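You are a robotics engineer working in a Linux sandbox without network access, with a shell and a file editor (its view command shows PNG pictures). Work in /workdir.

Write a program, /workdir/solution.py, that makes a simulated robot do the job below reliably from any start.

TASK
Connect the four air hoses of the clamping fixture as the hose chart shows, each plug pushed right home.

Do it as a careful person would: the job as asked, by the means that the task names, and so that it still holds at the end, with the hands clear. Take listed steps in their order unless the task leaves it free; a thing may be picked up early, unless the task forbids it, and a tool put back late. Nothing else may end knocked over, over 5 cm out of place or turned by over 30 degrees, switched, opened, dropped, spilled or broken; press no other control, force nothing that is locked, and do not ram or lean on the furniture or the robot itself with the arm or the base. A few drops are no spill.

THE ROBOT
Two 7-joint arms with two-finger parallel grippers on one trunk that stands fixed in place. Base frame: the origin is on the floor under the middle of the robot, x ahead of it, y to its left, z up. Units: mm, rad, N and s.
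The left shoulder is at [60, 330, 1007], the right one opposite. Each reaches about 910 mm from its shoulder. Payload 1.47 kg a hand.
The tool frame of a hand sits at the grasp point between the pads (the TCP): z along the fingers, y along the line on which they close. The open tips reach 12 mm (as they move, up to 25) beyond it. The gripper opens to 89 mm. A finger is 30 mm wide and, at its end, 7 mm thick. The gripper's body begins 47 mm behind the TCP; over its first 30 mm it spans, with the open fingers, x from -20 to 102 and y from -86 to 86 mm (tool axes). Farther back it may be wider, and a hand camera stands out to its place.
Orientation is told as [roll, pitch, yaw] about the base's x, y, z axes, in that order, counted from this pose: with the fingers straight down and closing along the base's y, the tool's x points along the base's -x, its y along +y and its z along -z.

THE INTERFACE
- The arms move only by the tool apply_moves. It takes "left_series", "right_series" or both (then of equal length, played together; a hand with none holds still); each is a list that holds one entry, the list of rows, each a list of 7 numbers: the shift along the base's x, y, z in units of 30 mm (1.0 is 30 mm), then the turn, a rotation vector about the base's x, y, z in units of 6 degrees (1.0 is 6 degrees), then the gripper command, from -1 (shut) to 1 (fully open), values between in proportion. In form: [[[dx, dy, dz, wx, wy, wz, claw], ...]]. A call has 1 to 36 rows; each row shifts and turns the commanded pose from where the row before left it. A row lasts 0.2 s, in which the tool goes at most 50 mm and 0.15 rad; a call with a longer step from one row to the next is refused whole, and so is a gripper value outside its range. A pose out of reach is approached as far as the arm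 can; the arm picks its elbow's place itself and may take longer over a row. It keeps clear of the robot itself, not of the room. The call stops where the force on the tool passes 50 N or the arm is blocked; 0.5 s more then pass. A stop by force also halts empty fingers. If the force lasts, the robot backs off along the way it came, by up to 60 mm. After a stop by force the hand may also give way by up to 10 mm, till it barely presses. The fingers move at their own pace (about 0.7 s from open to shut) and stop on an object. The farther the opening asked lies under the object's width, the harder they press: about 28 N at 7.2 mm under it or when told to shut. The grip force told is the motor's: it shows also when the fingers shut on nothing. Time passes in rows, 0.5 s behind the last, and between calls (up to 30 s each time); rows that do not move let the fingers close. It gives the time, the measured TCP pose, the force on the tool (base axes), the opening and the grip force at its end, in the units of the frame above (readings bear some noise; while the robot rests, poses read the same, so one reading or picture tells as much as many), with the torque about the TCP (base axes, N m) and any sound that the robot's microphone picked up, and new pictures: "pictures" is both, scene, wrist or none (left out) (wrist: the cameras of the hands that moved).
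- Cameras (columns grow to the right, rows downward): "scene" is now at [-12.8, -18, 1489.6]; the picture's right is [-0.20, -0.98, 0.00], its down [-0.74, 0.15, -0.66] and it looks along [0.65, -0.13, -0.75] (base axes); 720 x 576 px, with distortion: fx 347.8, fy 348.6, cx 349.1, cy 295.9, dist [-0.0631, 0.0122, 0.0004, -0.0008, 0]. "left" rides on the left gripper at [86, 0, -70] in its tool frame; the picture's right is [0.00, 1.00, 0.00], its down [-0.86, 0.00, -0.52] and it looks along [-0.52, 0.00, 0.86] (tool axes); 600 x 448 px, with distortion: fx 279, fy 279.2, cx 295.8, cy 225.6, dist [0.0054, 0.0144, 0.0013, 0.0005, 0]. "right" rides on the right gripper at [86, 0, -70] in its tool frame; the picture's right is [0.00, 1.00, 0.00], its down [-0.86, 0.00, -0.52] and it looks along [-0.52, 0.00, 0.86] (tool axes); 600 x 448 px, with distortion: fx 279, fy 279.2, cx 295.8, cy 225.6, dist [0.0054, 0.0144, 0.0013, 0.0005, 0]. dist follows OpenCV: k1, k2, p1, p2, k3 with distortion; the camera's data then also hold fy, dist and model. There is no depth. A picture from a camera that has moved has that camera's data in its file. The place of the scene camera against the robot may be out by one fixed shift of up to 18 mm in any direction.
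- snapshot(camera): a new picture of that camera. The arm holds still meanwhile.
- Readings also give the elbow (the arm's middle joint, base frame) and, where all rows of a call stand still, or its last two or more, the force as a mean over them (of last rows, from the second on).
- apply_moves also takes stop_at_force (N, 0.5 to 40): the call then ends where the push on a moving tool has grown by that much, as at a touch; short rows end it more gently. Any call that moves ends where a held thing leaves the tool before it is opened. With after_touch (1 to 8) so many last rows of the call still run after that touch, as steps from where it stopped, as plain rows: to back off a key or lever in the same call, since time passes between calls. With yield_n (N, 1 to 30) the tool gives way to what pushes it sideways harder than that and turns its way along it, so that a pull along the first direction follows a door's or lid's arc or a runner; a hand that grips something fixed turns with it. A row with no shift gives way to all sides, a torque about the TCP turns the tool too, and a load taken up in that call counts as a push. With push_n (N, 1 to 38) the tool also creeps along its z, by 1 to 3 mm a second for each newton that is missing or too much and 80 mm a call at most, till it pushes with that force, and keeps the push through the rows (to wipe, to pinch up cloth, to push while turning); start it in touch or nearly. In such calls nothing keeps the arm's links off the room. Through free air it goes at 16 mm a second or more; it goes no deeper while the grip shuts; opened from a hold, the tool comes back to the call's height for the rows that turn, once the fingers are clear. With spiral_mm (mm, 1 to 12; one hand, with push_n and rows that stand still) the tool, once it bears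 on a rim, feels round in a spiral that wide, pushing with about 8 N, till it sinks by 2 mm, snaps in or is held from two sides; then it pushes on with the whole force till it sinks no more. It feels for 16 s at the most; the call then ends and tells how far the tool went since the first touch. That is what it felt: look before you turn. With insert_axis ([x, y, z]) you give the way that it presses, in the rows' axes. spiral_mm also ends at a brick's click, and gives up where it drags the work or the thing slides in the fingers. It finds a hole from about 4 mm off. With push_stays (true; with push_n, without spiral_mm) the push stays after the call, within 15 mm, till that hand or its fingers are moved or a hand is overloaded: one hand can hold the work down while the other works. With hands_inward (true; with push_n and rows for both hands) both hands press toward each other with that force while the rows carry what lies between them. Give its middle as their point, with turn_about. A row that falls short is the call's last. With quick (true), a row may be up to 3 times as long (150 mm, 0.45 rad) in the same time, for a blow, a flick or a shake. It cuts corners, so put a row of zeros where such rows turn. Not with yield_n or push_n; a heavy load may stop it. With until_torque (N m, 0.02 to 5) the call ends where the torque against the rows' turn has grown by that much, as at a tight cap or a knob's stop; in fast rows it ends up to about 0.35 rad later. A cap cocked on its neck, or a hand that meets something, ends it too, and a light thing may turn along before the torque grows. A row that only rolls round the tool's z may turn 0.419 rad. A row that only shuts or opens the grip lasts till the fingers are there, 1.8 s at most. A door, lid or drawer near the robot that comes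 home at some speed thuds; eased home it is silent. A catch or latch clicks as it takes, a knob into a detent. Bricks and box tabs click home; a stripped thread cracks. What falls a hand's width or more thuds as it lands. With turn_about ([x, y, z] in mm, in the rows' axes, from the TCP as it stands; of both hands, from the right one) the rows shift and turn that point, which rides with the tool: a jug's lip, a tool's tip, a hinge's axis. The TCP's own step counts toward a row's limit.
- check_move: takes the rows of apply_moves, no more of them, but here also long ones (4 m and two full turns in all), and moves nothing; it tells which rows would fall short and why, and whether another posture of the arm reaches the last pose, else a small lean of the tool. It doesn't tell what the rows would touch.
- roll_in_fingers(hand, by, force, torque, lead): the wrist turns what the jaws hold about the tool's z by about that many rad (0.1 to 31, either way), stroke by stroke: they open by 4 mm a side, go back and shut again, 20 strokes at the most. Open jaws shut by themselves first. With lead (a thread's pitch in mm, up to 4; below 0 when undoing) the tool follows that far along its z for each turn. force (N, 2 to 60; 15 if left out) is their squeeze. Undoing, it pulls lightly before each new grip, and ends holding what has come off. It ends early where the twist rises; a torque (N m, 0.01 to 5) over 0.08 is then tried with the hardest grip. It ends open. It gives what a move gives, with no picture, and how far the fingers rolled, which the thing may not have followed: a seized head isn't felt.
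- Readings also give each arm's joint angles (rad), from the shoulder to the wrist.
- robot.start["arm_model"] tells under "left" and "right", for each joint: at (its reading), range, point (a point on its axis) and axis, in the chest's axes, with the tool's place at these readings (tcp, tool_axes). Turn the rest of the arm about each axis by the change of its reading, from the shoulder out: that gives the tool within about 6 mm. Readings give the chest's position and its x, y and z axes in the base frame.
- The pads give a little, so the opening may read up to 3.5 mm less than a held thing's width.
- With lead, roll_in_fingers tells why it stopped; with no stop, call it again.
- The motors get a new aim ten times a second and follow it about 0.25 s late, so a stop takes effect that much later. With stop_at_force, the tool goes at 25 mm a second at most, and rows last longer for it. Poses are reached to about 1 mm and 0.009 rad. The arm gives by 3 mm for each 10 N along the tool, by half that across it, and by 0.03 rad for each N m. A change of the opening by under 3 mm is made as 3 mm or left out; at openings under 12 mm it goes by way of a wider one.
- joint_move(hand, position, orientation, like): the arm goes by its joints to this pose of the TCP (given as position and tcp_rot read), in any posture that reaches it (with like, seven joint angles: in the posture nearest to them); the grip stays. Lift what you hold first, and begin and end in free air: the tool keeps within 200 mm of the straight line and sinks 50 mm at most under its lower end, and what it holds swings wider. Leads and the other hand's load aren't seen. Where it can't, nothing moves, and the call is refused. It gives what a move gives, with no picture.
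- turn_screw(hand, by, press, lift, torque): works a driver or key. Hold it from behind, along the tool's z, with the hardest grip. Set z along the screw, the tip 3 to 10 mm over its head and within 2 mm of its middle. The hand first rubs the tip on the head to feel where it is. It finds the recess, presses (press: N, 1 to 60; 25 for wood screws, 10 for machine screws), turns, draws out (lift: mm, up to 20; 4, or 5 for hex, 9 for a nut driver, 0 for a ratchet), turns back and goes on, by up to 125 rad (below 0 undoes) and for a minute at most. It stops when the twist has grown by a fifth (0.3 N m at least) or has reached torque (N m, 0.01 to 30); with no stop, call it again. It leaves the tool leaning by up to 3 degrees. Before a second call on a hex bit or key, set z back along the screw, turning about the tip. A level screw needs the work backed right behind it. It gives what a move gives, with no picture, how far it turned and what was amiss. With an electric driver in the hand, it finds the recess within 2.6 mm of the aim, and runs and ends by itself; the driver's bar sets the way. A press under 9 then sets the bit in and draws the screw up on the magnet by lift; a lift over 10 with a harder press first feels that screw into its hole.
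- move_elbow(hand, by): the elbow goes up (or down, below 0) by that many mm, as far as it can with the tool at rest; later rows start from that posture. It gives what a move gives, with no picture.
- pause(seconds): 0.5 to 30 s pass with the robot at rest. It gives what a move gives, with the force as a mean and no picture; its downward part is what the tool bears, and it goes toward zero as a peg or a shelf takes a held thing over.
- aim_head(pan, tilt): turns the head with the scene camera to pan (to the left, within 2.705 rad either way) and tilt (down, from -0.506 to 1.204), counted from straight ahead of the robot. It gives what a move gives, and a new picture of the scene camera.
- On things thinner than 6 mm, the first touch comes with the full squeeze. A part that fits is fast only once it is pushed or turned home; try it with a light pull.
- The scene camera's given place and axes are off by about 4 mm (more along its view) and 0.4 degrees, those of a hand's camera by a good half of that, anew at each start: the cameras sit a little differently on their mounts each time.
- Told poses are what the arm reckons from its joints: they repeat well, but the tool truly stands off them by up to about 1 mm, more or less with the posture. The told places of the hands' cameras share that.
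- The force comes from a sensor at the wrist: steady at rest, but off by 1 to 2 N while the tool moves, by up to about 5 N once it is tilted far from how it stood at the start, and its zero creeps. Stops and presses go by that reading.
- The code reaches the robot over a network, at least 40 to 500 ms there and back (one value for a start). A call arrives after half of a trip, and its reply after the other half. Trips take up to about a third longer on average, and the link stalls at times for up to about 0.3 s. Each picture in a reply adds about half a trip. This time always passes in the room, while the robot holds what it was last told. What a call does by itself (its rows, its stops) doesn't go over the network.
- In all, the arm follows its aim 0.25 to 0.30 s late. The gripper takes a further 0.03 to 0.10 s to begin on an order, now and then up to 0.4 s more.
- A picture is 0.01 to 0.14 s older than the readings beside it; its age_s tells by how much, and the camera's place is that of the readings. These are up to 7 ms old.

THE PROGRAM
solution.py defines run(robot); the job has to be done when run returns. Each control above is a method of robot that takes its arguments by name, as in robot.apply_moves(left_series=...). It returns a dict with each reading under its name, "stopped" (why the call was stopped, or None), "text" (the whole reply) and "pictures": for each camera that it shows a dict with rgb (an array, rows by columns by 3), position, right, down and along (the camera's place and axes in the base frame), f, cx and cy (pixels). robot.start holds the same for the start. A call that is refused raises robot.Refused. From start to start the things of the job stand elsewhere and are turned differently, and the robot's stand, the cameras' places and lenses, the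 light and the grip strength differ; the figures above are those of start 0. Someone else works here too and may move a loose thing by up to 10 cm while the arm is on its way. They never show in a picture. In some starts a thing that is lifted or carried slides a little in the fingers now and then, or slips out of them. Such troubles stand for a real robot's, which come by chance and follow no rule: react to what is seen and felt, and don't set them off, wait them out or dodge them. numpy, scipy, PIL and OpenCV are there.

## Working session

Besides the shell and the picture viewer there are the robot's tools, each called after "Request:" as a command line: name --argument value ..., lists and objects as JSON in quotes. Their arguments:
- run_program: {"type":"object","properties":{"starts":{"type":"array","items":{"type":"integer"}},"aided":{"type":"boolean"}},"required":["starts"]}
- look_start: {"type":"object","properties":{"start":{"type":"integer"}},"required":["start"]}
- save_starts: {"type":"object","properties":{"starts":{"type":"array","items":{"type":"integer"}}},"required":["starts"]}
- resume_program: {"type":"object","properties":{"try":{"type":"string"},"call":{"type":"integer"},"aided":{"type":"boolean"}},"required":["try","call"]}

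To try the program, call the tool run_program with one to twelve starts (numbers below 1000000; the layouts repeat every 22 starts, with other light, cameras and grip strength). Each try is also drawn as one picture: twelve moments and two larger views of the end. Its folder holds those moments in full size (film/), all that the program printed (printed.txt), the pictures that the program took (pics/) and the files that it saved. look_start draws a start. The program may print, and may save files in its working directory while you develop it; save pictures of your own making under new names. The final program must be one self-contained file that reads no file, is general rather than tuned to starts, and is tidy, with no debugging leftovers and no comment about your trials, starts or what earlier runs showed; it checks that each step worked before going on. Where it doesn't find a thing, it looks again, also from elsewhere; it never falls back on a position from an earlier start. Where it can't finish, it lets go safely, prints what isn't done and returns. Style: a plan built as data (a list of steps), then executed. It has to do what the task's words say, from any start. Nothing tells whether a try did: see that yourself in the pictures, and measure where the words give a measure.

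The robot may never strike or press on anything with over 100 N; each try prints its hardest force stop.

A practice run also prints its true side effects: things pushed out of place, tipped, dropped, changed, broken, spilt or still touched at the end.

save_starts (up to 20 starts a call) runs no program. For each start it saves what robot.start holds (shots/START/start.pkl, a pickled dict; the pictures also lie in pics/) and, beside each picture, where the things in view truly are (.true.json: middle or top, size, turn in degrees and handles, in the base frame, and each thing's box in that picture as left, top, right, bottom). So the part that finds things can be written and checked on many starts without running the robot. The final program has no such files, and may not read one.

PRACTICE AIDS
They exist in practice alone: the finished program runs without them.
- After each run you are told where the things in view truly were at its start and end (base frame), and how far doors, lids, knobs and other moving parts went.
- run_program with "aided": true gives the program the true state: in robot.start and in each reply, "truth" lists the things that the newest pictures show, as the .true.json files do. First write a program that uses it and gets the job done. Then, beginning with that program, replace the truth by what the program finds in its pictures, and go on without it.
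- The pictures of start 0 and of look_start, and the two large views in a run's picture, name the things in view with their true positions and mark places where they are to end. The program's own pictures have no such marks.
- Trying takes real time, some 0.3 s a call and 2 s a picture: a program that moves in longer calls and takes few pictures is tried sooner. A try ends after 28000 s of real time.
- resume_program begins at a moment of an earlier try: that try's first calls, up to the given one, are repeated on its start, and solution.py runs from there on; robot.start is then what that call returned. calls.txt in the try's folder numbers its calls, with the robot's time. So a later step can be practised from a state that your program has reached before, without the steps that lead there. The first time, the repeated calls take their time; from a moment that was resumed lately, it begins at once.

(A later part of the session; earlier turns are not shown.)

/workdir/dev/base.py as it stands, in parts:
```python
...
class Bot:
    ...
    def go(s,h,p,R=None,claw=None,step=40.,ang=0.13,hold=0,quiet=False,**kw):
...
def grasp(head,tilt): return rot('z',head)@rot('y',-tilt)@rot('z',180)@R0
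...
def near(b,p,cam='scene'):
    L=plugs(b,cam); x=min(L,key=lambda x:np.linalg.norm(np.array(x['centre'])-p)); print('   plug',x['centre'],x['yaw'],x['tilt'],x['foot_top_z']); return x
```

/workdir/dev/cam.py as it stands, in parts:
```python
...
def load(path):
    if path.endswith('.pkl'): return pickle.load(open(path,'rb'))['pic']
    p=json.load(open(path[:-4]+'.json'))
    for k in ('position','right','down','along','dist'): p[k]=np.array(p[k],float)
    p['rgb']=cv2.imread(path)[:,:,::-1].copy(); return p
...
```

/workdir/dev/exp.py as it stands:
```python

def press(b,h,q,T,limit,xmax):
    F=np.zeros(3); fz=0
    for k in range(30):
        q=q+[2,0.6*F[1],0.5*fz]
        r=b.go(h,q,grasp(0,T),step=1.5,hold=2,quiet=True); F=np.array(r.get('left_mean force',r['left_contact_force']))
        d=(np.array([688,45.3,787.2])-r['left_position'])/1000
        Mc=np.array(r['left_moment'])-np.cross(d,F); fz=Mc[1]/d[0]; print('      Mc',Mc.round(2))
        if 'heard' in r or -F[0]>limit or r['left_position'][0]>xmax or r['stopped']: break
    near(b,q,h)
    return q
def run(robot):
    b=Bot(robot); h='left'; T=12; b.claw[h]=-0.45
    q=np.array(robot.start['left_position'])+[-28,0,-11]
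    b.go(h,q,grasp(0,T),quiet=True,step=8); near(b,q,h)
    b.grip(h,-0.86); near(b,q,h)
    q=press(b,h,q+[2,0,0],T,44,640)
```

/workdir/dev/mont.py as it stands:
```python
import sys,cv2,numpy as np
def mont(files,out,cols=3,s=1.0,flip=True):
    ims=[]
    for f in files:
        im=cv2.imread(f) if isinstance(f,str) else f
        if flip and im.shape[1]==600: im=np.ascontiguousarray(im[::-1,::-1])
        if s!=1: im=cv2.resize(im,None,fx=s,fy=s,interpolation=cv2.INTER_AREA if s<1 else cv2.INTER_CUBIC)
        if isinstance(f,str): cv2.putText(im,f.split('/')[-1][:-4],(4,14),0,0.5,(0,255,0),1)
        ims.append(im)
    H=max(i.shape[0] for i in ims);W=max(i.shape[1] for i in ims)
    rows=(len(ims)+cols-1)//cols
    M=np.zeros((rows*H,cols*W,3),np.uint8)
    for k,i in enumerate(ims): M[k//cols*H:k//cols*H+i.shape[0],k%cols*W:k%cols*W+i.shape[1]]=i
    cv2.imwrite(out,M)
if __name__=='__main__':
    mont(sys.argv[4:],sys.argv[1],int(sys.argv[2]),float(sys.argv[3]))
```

Request:
resume_program --try "runs/015_start0" --call 23 --aided true

```text
start 0: the program ran to its end; ended at 70 s after 26 calls; force stops 0; side effects: airfx plug is still touched; airfx blue hose0 is still touched; picture: runs/017_start0/film.png
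truly, at the start (base frame, mm): blue air hose middle [601.0, -53.0, 743.0]; blue hose plug middle [595.0, 167.0, 748.0], turned -178.0 degrees; blue hose plug middle [607.0, -273.0, 748.0], turned 1.0 degrees; yellow air hose middle [536.0, 71.0, 743.0]; yellow hose plug middle [538.0, 291.0, 748.0], turned -1.0 degrees; yellow hose plug middle [533.0, -149.0, 748.0], turned 180.0 degrees; blue air hose middle [492.0, -313.0, 743.0]; blue hose plug middle [497.0, -93.0, 748.0], turned 179.0 degrees; blue hose plug middle [488.0, -533.0, 748.0], turned -1.0 degrees; yellow air hose middle [553.0, -184.0, 743.0]; yellow hose plug middle [591.0, 32.0, 748.0], turned -10.0 degrees; yellow hose plug middle [515.0, -401.0, 748.0], turned 171.0 degrees
truly, at the end (base frame, mm): blue air hose middle [571.0, -91.0, 754.0]; blue hose plug middle [671.0, 45.0, 786.0], turned 77.0 degrees; blue hose plug middle [613.0, -290.0, 748.0], turned 21.0 degrees; yellow air hose middle [535.0, 71.0, 744.0]; yellow hose plug middle [536.0, 291.0, 748.0], turned -1.0 degrees; yellow hose plug middle [531.0, -149.0, 748.0], turned 179.0 degrees; blue air hose middle [492.0, -313.0, 743.0]; blue hose plug middle [497.0, -93.0, 748.0], turned 179.0 degrees; blue hose plug middle [488.0, -533.0, 748.0], turned -1.0 degrees; yellow air hose middle [552.0, -184.0, 743.0]; yellow hose plug middle [591.0, 32.0, 748.0], turned -10.0 degrees; yellow hose plug middle [515.0, -401.0, 748.0], turned -10.0 degrees; hose chart middle [926.0, 11.0, 873.0], turned -94.0 degrees
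.7, 795.3] [0.0, -0.2, 0.1] [0.01, 0.01, 0.0] []
      Mc [0.01 0.01 0.01]
   [627.5  45.7 795.2] [627.4, 45.2, 795.5] [-0.1, 0.0, 0.1] [0.0, -0.01, 0.0] []
      Mc [ 0.   -0.01  0.  ]
   [629.5  45.7 795.1] [629.2, 45.9, 795.4] [-0.1, -0.1, 0.0] [0.03, 0.03, 0.0] []
      Mc [0.03 0.04 0.01]
   [631.5  45.6 795.4] [629.7, 45.4, 795.2] [-3.4, 0.7, 1.0] [0.04, 0.05, 0.02] []
      Mc [ 0.03  0.08 -0.02]
   [633.5  46.  796.1] [630.0, 45.4, 795.1] [-5.8, 0.9, 1.1] [0.05, 0.08, 0.02] []
      Mc [ 0.04  0.1  -0.03]
   [635.5  46.5 797. ] [630.2, 45.4, 795.2] [-9.9, 1.4, 1.2] [0.04, 0.13, 0.03] []
      Mc [ 0.03  0.13 -0.04]
   [637.5  47.3 798.1] [630.4, 45.4, 795.3] [-13.5, 1.5, 1.4] [0.06, 0.18, 0.04] []
      Mc [ 0.05  0.15 -0.05]
   [639.5  48.2 799.4] [630.5, 45.4, 795.4] [-16.5, 0.3, 1.2] [0.05, 0.25, 0.03] []
      Mc [0.05 0.18 0.  ]
   [641.5  48.5 800.9] [630.5, 45.4, 795.6] [-17.8, 0.6, 0.5] [0.05, 0.25, 0.03] []
      Mc [ 0.04  0.13 -0.  ]
   [643.5  48.8 802.1] [630.6, 45.4, 795.7] [-21.4, 0.9, 0.7] [0.04, 0.32, 0.03] []
      Mc [ 0.03  0.18 -0.02]
   [645.5  49.4 803.6] [630.7, 45.3, 795.8] [-24.2, 0.7, -0.8] [0.04, 0.38, 0.04] []
      Mc [ 0.03  0.13 -0.  ]
   [647.5  49.8 804.8] [630.9, 45.3, 795.9] [-27.7, 0.9, -0.6] [0.04, 0.43, 0.04] []
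      Mc [ 0.03  0.15 -0.01]
   [649.5  50.3 806.1] [631.0, 45.3, 796.1] [-30.2, 0.7, -1.8] [0.04, 0.48, 0.04] []
      Mc [0.03 0.11 0.  ]
   [651.5  50.7 807. ] [631.1, 45.2, 795.9] [-32.5, 1.5, -0.8] [0.06, 0.5, 0.06] []
      Mc [ 0.05  0.17 -0.03]
   [653.5  51.6 808.5] [631.5, 45.3, 796.1] [-34.5, 0.4, -1.9] [0.02, 0.55, 0.04] []
      Mc [0.02 0.13 0.03]
   [655.5  51.7 809.7] [631.4, 45.3, 796.2] [-36.2, 0.8, -0.3] [0.02, 0.51, 0.06] []
      Mc [0.01 0.17 0.02]
   [657.5  52.2 811.2] [631.5, 45.3, 796.3] [-37.5, 0.2, 0.5] [0.04, 0.5, 0.06] []
      Mc [0.04 0.19 0.05]
   [659.5  52.3 812.9] [631.6, 45.4, 796.3] [-37.5, 0.0, 0.6] [0.03, 0.51, 0.05] []
      Mc [0.03 0.2  0.06]
   [661.5  52.2 814.7] [631.7, 45.5, 796.4] [-37.8, -0.9, 0.5] [0.01, 0.52, 0.03] []
      Mc [0.02 0.2  0.09]
   [663.5  51.6 816.5] [631.8, 45.5, 796.5] [-39.0, 0.4, 2.1] [0.04, 0.51, 0.06] []
      Mc [0.04 0.27 0.05]
   [665.5  51.8 818.8] [632.5, 45.2, 796.6] [-2.2, 0.6, 1.4] [0.01, 0.04, 0.02] ['stops so far: 1', 'stopped in row 5 (left hand): the arm was blocked (hand on something outside); the commanded pose is now the measured one']
      Mc [ 0.02 -0.29  0.09]
   plug [671.0, 45.0, 786.0] 77.0 92 [776.0, 796.0]
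```

```bash
cd /workdir; head -8 runs/017_start0/printed.txt | cut -c1-150; ls runs/017_start0/pics runs/017_start0/film; python3 - <<'EOF'
import sys,glob,cv2; sys.path.insert(0,'dev')
from mont import mont
f=[x for x in sorted(glob.glob('runs/017_start0/pics/*.png')) if '000_' not in x]
ims=[cv2.resize(cv2.imread(x)[150:400,190:400],None,fx=2,fy=2) for x in f[-3:]]
mont(ims,'tmp/a.png',3,1,False)
print(cv2.imread('runs/017_start0/film.png').shape)
EOF
```

```text
   [621.5  45.8 795.1] [620.9, 45.4, 795.3] [0.0, 0.0, 0.1] [0.01, 0.01, 0.0] []
   plug [670.0, 45.0, 786.0] 60.0 94 [775.0, 796.0]
grip left gap 7.2 0.3 F [0.0, -0.3, 0.0] None
   plug [670.0, 45.0, 786.0] 60.0 94 [775.0, 796.0]
   [625.5  45.8 795.1] [625.1, 45.7, 795.3] [0.0, -0.2, 0.1] [0.01, 0.01, 0.0] []
      Mc [0.01 0.01 0.01]
   [627.5  45.7 795.2] [627.4, 45.2, 795.5] [-0.1, 0.0, 0.1] [0.0, -0.01, 0.0] []
      Mc [ 0.   -0.01  0.  ]
runs/017_start0/film:
00_36s.png
01_42s.png
02_42s.png
03_47s.png
04_53s.png
05_53s.png
06_58s.png
07_58s.png
08_64s.png
09_70s.png
10_70s.png
11_70s.png

runs/017_start0/pics:
034_left.json
034_left.png
036_left.json
036_left.png
064_left.json
064_left.png
(1000, 1280, 3)
```

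View /workdir/tmp/a.png

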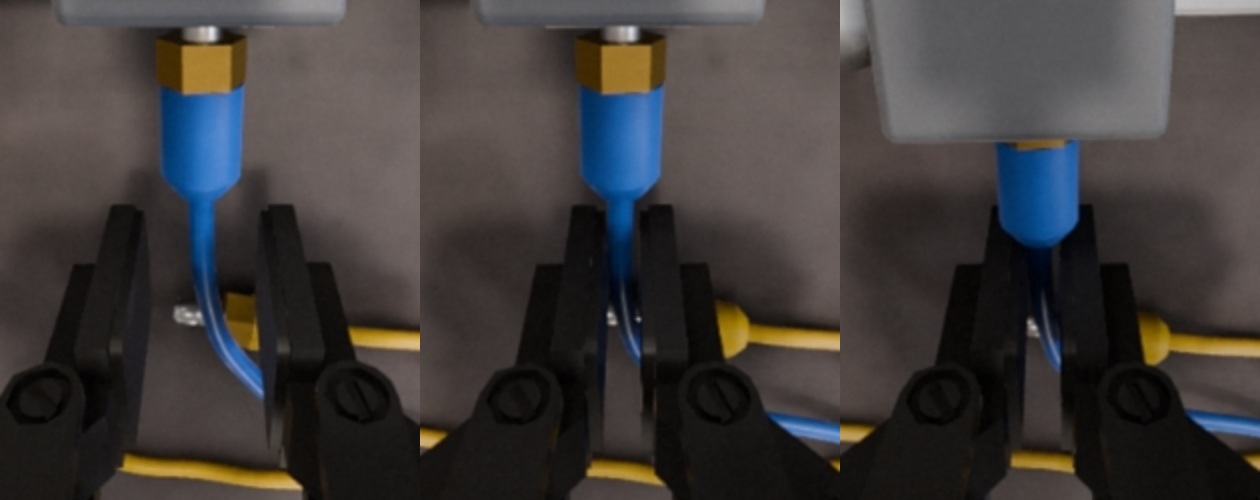

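View /workdir/runs/017_start0/film.png

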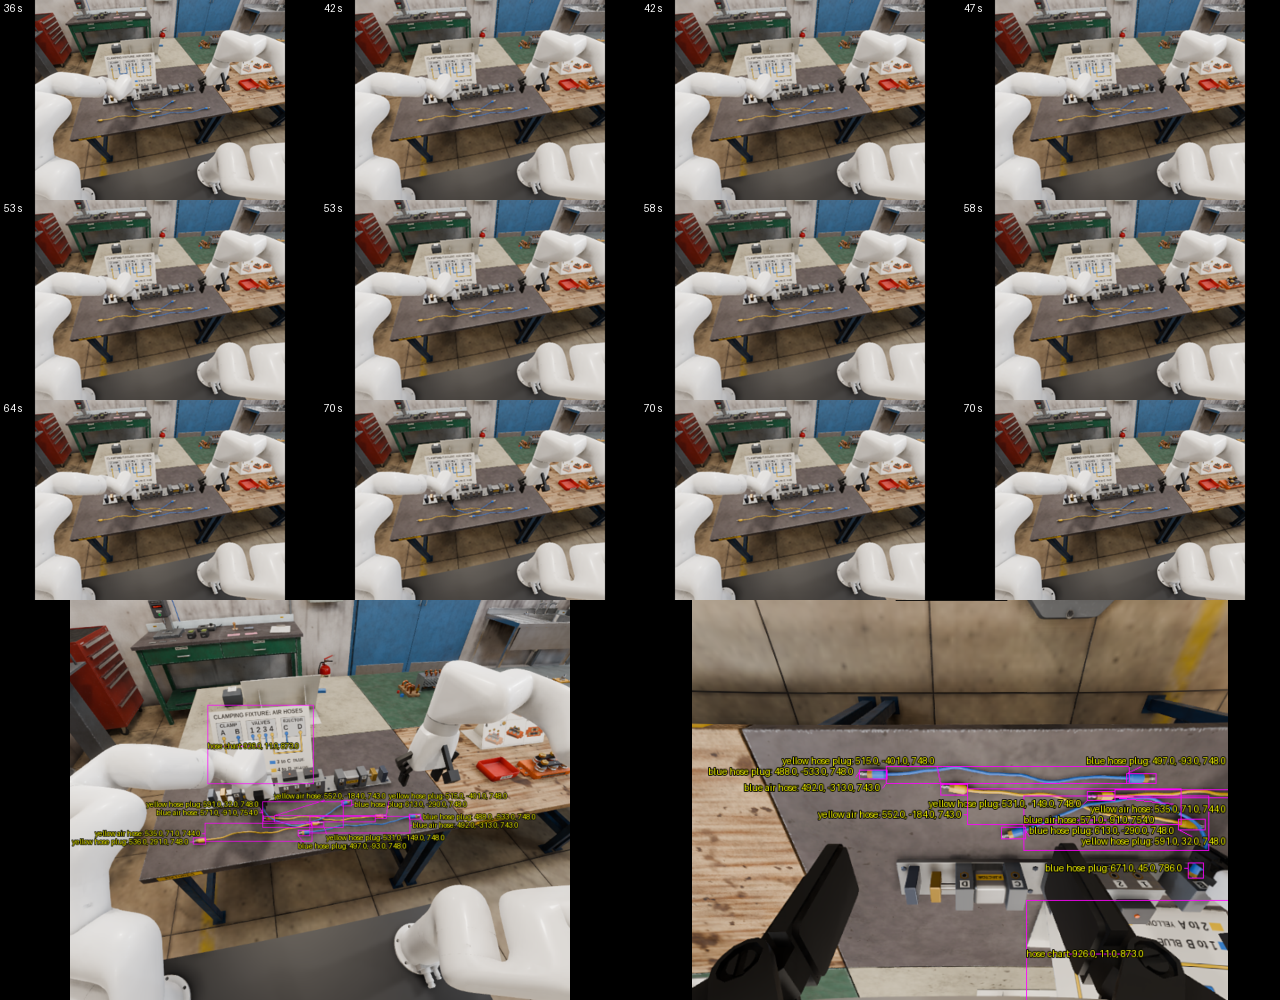

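```bash
cd /workdir; python3 - <<'EOF'
s=open('/workdir/dev/exp.py').read()
s='''
def press(b,h,q,T,limit,xmax):
    lean=np.zeros(3)
    for k in range(30):
        lean=lean+2*(lean/lean[0] if lean[0]>3 else np.array([1.,0,0]))
        q=(np.array(b.last['left_position']) if k else q)+lean
        r=b.go(h,q,grasp(0,T),step=1.5,hold=2,quiet=True); F=np.array(r.get('left_mean force',r['left_contact_force']))
        d=(np.array([688,45.3,787.2])-r['left_position'])/1000
        Mc=np.array(r['left_moment'])-np.cross(d,F); fz=Mc[1]/d[0]; print('      Mc',Mc.round(2))
        lean=q-r['left_position']+[0,0.5*F[1],0.4*fz]
        if 'heard' in r or -F[0]>limit or r['left_position'][0]>xmax or r['stopped']: break
    near(b,q,h)
    return q
'''+s[s.index('def run'):]
open('/workdir/dev/exp.py','w').write(s)
EOF
cat dev/base.py dev/exp.py > solution.py
```

```text
(no output)
```

Request:
resume_program --try "runs/015_start0" --call 23 --aided true

```text
start 0: the program ran to its end; ended at 58 s after 18 calls; force stops 0; side effects: airfx plug is still touched; airfx blue hose0 is still touched; picture: runs/018_start0/film.png
truly, at the start (base frame, mm): blue air hose middle [601.0, -53.0, 743.0]; blue hose plug middle [595.0, 167.0, 748.0], turned -178.0 degrees; blue hose plug middle [607.0, -273.0, 748.0], turned 1.0 degrees; yellow air hose middle [536.0, 71.0, 743.0]; yellow hose plug middle [538.0, 291.0, 748.0], turned -1.0 degrees; yellow hose plug middle [533.0, -149.0, 748.0], turned 180.0 degrees; blue air hose middle [492.0, -313.0, 743.0]; blue hose plug middle [497.0, -93.0, 748.0], turned 179.0 degrees; blue hose plug middle [488.0, -533.0, 748.0], turned -1.0 degrees; yellow air hose middle [553.0, -184.0, 743.0]; yellow hose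 plug middle [591.0, 32.0, 748.0], turned -10.0 degrees; yellow hose plug middle [515.0, -401.0, 748.0], turned 171.0 degrees
truly, at the end (base frame, mm): blue air hose middle [573.0, -91.0, 757.0]; blue hose plug middle [675.0, 46.0, 787.0], turned 92.0 degrees; blue hose plug middle [613.0, -290.0, 748.0], turned 21.0 degrees; yellow air hose middle [535.0, 71.0, 744.0]; yellow hose plug middle [536.0, 291.0, 748.0], turned -1.0 degrees; yellow hose plug middle [531.0, -149.0, 748.0], turned 179.0 degrees; blue air hose middle [492.0, -313.0, 743.0]; blue hose plug middle [497.0, -93.0, 748.0], turned 179.0 degrees; blue hose plug middle [488.0, -533.0, 748.0], turned -1.0 degrees; yellow air hose middle [552.0, -184.0, 743.0]; yellow hose plug middle [591.0, 32.0, 748.0], turned -10.0 degrees; yellow hose plug middle [515.0, -401.0, 748.0], turned -10.0 degrees; hose chart middle [926.0, 11.0, 873.0], turned -94.0 degrees
   [621.5  45.8 795.1] [620.9, 44.9, 795.3] [0.2, 0.2, -0.1] [-0.02, 0.03, -0.01] []
   plug [670.0, 45.0, 786.0] 60.0 94 [775.0, 796.0]
grip left gap 7.2 0.3 F [0.1, 0.0, -0.1] None
   plug [670.0, 45.0, 786.0] 60.0 94 [775.0, 796.0]
   [625.5  45.8 795.1] [625.4, 45.3, 795.2] [0.0, 0.0, 0.1] [0.0, 0.0, -0.01] []
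      Mc [ 0.    0.01 -0.01]
   [627.5  45.8 795.1] [627.6, 45.7, 795.5] [0.0, 0.0, 0.1] [0.0, 0.01, -0.01] []
      Mc [ 0.    0.02 -0.01]
   [629.5  45.8 795.3] [629.3, 45.3, 795.3] [0.0, 0.0, -0.1] [0.01, 0.03, 0.0] []
      Mc [0.01 0.03 0.  ]
   [631.5  45.8 795.5] [629.7, 45.3, 795.4] [-4.0, 0.2, 1.3] [0.01, 0.05, 0.0] []
      Mc [ 0.01  0.1  -0.01]
   [633.5  45.9 796.1] [629.8, 45.3, 795.5] [-6.0, 0.8, 1.1] [0.03, 0.07, 0.02] []
      Mc [ 0.02  0.08 -0.02]
   [635.5  46.7 797.4] [630.0, 45.2, 795.6] [-10.2, 1.2, 1.2] [0.03, 0.1, 0.02] []
      Mc [ 0.02  0.09 -0.05]
   [637.5  48.1 798.8] [630.1, 45.3, 795.7] [-13.5, 0.3, 1.0] [0.0, 0.17, 0.01] []
      Mc [-0.    0.12 -0.01]
   [639.5  49.  800.7] [630.2, 45.5, 795.7] [-13.7, -0.9, -1.3] [0.0, 0.23, -0.01] []
      Mc [0.01 0.04 0.05]
   [641.5  49.2 802.1] [630.3, 45.6, 795.8] [-16.8, -1.1, -1.2] [0.0, 0.28, -0.01] []
      Mc [0.01 0.06 0.06]
   [643.5  49.2 803.7] [630.9, 45.9, 796.4] [-19.0, -0.1, -2.1] [-0.01, 0.31, -0.01] []
      Mc [-0.01  0.01  0.01]
   [645.5  49.6 805. ] [631.2, 45.8, 796.4] [-23.6, 0.2, -2.2] [0.0, 0.38, 0.0] []
      Mc [-0.    0.05 -0.  ]
   [647.5  50.3 806.6] [631.8, 45.9, 796.6] [-24.0, -0.6, -3.2] [-0.01, 0.41, -0.01] []
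      Mc [-0.01  0.01  0.04]
   [649.5  50.5 807.9] [635.5, 46.0, 799.2] [-22.2, -1.1, -2.1] [0.01, 0.36, 0.02] ['heard: snap']
      Mc [ 0.02 -0.02  0.09]
   plug [675.0, 46.0, 787.0] 92.0 89 [778.0, 797.0]
```

```bash
cd /workdir
cat > dev/base2.py <<'EOF'
import numpy as np, cv2, pickle
from scipy.spatial.transform import Rotation as Rot
R0=np.diag([-1.,1.,-1.])
def rot(axis,deg): return Rot.from_euler(axis,deg,degrees=True).as_matrix()
def att(psi,tau): return rot('z',psi)@rot('y',-tau)@rot('z',180)@R0
class Bot:
    def __init__(s,robot):
        s.r=robot; s.last=robot.start; s.claw={'left':1.,'right':1.}; s.n=0
        s.cmd={h:np.r_[s.last[h+'_position'],-180 if h=='left' else 180,0.] for h in s.claw}
    def go(s,step=40,ang=7,**T):
        T={h:np.array(t,float) for h,t in T.items()}
        n=int(max(1,*[max(np.ceil(np.linalg.norm((t-s.cmd[h])[:3])/step),np.ceil(np.linalg.norm((t-s.cmd[h])[3:])/ang)) for h,t in T.items()]))
        rows={}
        for h,t in T.items():
            P=np.linspace(s.cmd[h],t,n+1)
            rows[h]=[[*map(float,(b-a)[:3]/30),*map(float,Rot.from_matrix(att(*b[3:])@att(*a[3:]).T).as_rotvec(degrees=True)/6),s.claw[h]] for a,b in zip(P,P[1:])]
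            s.cmd[h]=t
        for i in range(0,n,36):
            s.last=s.r.apply_moves(**{h+'_series':[r[i:i+36]] for h,r in rows.items()})
        for h,t in T.items():
            e=np.linalg.norm(np.array(s.last[h+'_position'])-t[:3])
            if e>3 or s.last['stopped'] or s.last[h+'_elbow'][2]<1100: print(h,t,'err',e,s.last['stopped'],s.last[h+'_elbow'],s.last[h+'_joint angles'])
    def snap(s,c,tag):
        rep=s.r.snapshot(camera=c); pic=rep['pictures'][c]
        pickle.dump({'pic':pic,'last':{k:v for k,v in s.last.items() if k not in('pictures','arm_model')},'truth':rep.get('truth')},open('%s_%s.pkl'%(tag,c),'wb'))
EOF
cat dev/base2.py > solution.py; cat >> solution.py <<'EOF'
def run(robot):
    b=Bot(robot)
    b.go(left=[430,170,1000,-180,-20],right=[430,-170,1000,180,-20])
    b.snap('left','survey');b.snap('right','survey')
    b.go(left=[430,330,1050,-170,0],right=[430,-330,1050,170,0]) if 0 else None
    b.go(left=[450,230,1050,-180,0],right=[450,-230,1050,180,0])
    b.go(left=[480,230,1070,0,20],right=[480,-230,1070,0,20])
    b.snap('left','over');b.snap('right','over')
    b.go(left=[400,480,1000,0,20],right=[400,-480,1000,0,20])
    b.snap('scene','park')
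EOF
```

```text
(no output)
```

Request:
run_program --starts '[0,12,17]' --aided true

```text
start 0: the program ran to its end; ended at 11 s after 9 calls; force stops 0; side effects: none; picture: runs/019_start0/film.png
truly, at the start (base frame, mm): blue air hose middle [601.0, -53.0, 743.0]; blue hose plug middle [595.0, 167.0, 748.0], turned -178.0 degrees; blue hose plug middle [607.0, -273.0, 748.0], turned 1.0 degrees; yellow air hose middle [536.0, 71.0, 743.0]; yellow hose plug middle [538.0, 291.0, 748.0], turned -1.0 degrees; yellow hose plug middle [533.0, -149.0, 748.0], turned 180.0 degrees; blue air hose middle [492.0, -313.0, 743.0]; blue hose plug middle [497.0, -93.0, 748.0], turned 179.0 degrees; blue hose plug middle [488.0, -533.0, 748.0], turned -1.0 degrees; yellow air hose middle [553.0, -184.0, 743.0]; yellow hose plug middle [591.0, 32.0, 748.0], turned -10.0 degrees; yellow hose plug middle [515.0, -401.0, 748.0], turned 171.0 degrees
truly, at the end (base frame, mm): blue air hose middle [601.0, -53.0, 743.0]; blue hose plug middle [595.0, 167.0, 748.0], turned -178.0 degrees; blue hose plug middle [607.0, -273.0, 748.0], turned 1.0 degrees; yellow air hose middle [536.0, 71.0, 743.0]; yellow hose plug middle [538.0, 291.0, 748.0], turned -1.0 degrees; yellow hose plug middle [533.0, -149.0, 748.0], turned 180.0 degrees; blue air hose middle [492.0, -313.0, 743.0]; blue hose plug middle [497.0, -93.0, 748.0], turned 179.0 degrees; blue hose plug middle [488.0, -533.0, 748.0], turned -1.0 degrees; yellow air hose middle [553.0, -184.0, 743.0]; yellow hose plug middle [591.0, 32.0, 748.0], turned -10.0 degrees; yellow hose plug middle [515.0, -401.0, 748.0], turned 171.0 degrees

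start 12: the program ran to its end; ended at 15 s after 9 calls; force stops 0; side effects: none; picture: runs/019_start12/film.png
truly, at the start (base frame, mm): blue air hose middle [641.0, 14.0, 745.0]; blue hose plug middle [639.0, 233.0, 748.0], turned 0.0 degrees; blue hose plug middle [678.0, -197.0, 758.0], turned -174.0 degrees; yellow air hose middle [492.0, -25.0, 747.0]; yellow hose plug middle [462.0, 194.0, 748.0], turned -168.0 degrees; yellow hose plug middle [524.0, -244.0, 748.0], turned 7.0 degrees; blue air hose middle [481.0, -129.0, 747.0]; blue hose plug middle [450.0, 84.0, 748.0], turned 5.0 degrees; blue hose plug middle [484.0, -347.0, 748.0], turned -178.0 degrees; yellow air hose middle [630.0, -259.0, 743.0]; yellow hose plug middle [648.0, -39.0, 748.0], turned -1.0 degrees; yellow hose plug middle [610.0, -478.0, 748.0], turned 175.0 degrees
truly, at the end (base frame, mm): blue air hose middle [641.0, 14.0, 745.0]; blue hose plug middle [639.0, 233.0, 748.0], turned 0.0 degrees; blue hose plug middle [678.0, -197.0, 758.0], turned -174.0 degrees; yellow air hose middle [492.0, -25.0, 747.0]; yellow hose plug middle [462.0, 194.0, 748.0], turned -168.0 degrees; yellow hose plug middle [524.0, -244.0, 748.0], turned 7.0 degrees; blue air hose middle [481.0, -129.0, 747.0]; blue hose plug middle [450.0, 84.0, 748.0], turned 5.0 degrees; blue hose plug middle [484.0, -347.0, 748.0], turned -178.0 degrees; yellow air hose middle [630.0, -259.0, 743.0]; yellow hose plug middle [648.0, -39.0, 748.0], turned -1.0 degrees; yellow hose plug middle [610.0, -478.0, 748.0], turned 175.0 degrees

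start 17: the program ran to its end; ended at 12 s after 9 calls; force stops 0; side effects: none; picture: runs/019_start17/film.png
truly, at the start (base frame, mm): blue air hose middle [609.0, 93.0, 743.0]; blue hose plug middle [609.0, 313.0, 748.0], turned -180.0 degrees; blue hose plug middle [610.0, -127.0, 748.0], turned 0.0 degrees; yellow air hose middle [494.0, -12.0, 743.0]; yellow hose plug middle [478.0, 207.0, 748.0], turned 4.0 degrees; yellow hose plug middle [509.0, -232.0, 748.0], turned -175.0 degrees; blue air hose middle [526.0, -318.0, 743.0]; blue hose plug middle [551.0, -99.0, 748.0], turned 174.0 degrees; blue hose plug middle [502.0, -537.0, 748.0], turned -6.0 degrees; yellow air hose middle [647.0, -283.0, 743.0]; yellow hose plug middle [639.0, -63.0, 748.0], turned 2.0 degrees; yellow hose plug middle [655.0, -503.0, 748.0], turned -177.0 degrees
truly, at the end (base frame, mm): blue air hose middle [609.0, 93.0, 743.0]; blue hose plug middle [609.0, 313.0, 748.0], turned -180.0 degrees; blue hose plug middle [610.0, -127.0, 748.0], turned 0.0 degrees; yellow air hose middle [494.0, -12.0, 743.0]; yellow hose plug middle [478.0, 207.0, 748.0], turned 4.0 degrees; yellow hose plug middle [509.0, -232.0, 748.0], turned -175.0 degrees; blue air hose middle [526.0, -318.0, 743.0]; blue hose plug middle [551.0, -99.0, 748.0], turned 174.0 degrees; blue hose plug middle [502.0, -537.0, 748.0], turned -6.0 degrees; yellow air hose middle [647.0, -283.0, 743.0]; yellow hose plug middle [639.0, -63.0, 748.0], turned 2.0 degrees; yellow hose plug middle [655.0, -503.0, 748.0], turned -177.0 degrees
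```

```bash
cd /workdir; python3 - <<'EOF'
import sys,glob,cv2; sys.path.insert(0,'dev')
from mont import mont
from cam import load
ims=[]
for s in (12,17):
    for n in ('survey_left','survey_right','over_left','over_right'):
        im=load(f'runs/019_start{s}/{n}.pkl')['rgb'][:,:,::-1]
        ims.append(im[::-1,::-1].copy() if 'survey' in n else im.copy())
mont([ims[i] for i in (0,1,2,3,6,7)],'tmp/a.png',2,1,False)
EOF
```

```text
(no output)
```

View /workdir/tmp/a.png

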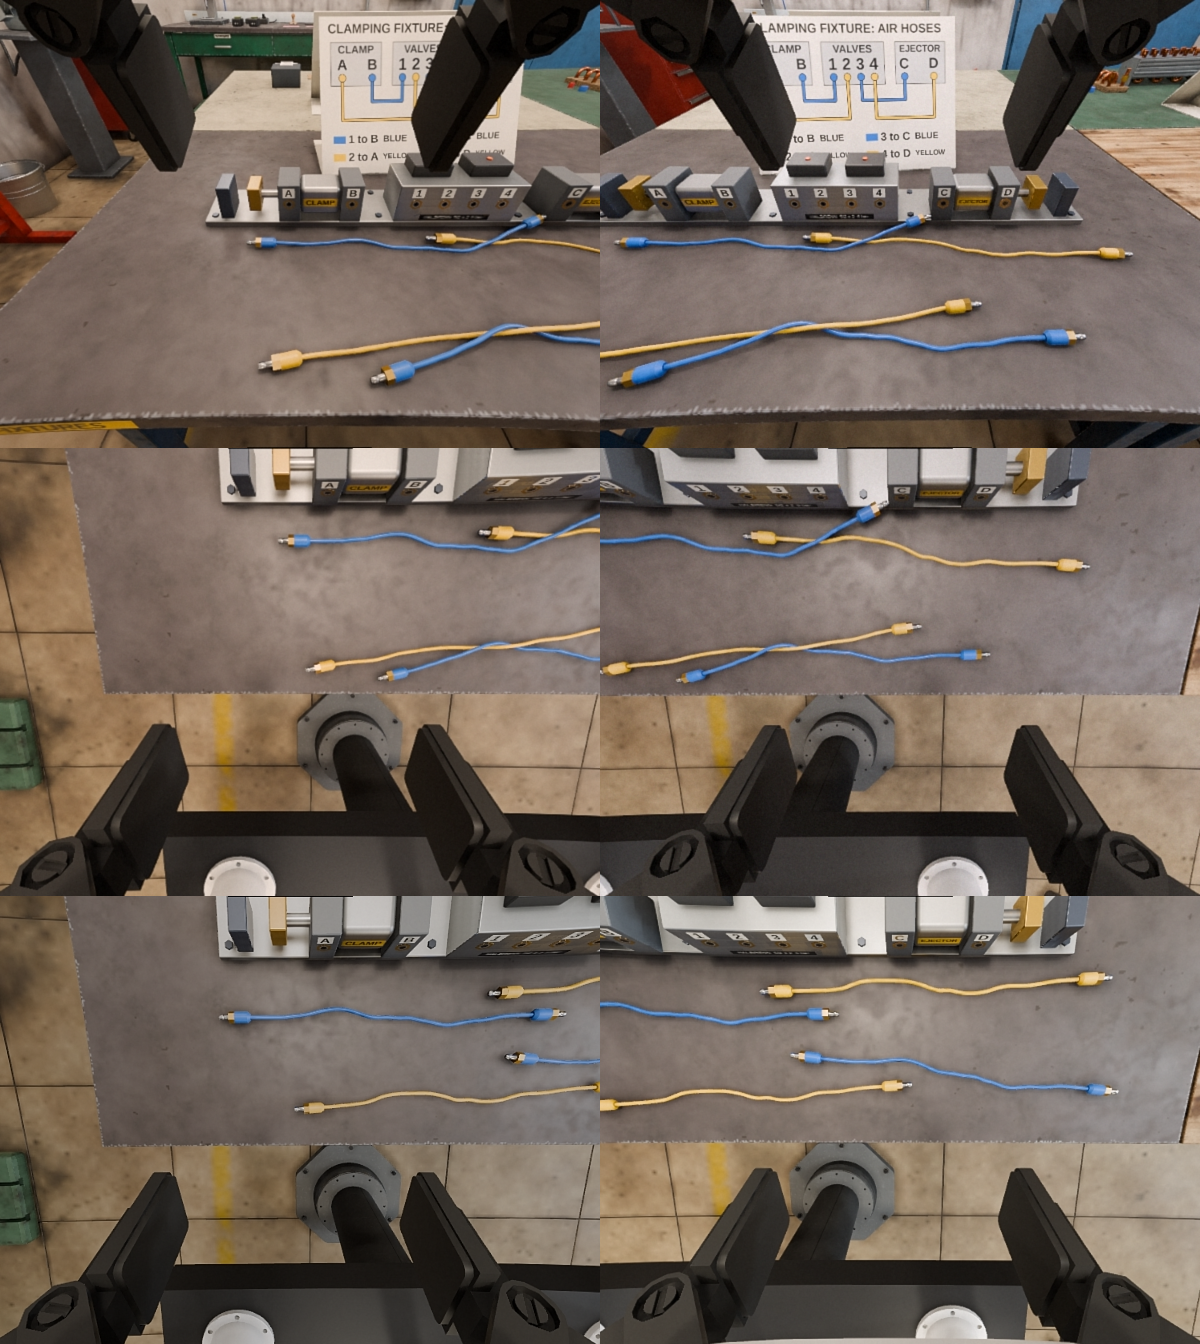

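```bash
cd /workdir; ls; ls dev; ls runs | tail -30; nproc; free -g
```

```text
dev
pics
runs
shots
solution.py
start0
tmp
base.py
base2.py
cam.py
exp.py
kin.py
mont.py
002_start1
004_start0
005_start0
006_start0
007_start0
008_start0
009_start0
010_start0
011_start0
012_start0
013_start0
014_start0
015_start0
016_start0
017_start0
018_start0
019_start0
019_start12
019_start17
2
               total        used        free      shared  buff/cache   available
Mem:               3           0           3           0           0           3
Swap:              0           0           0
```

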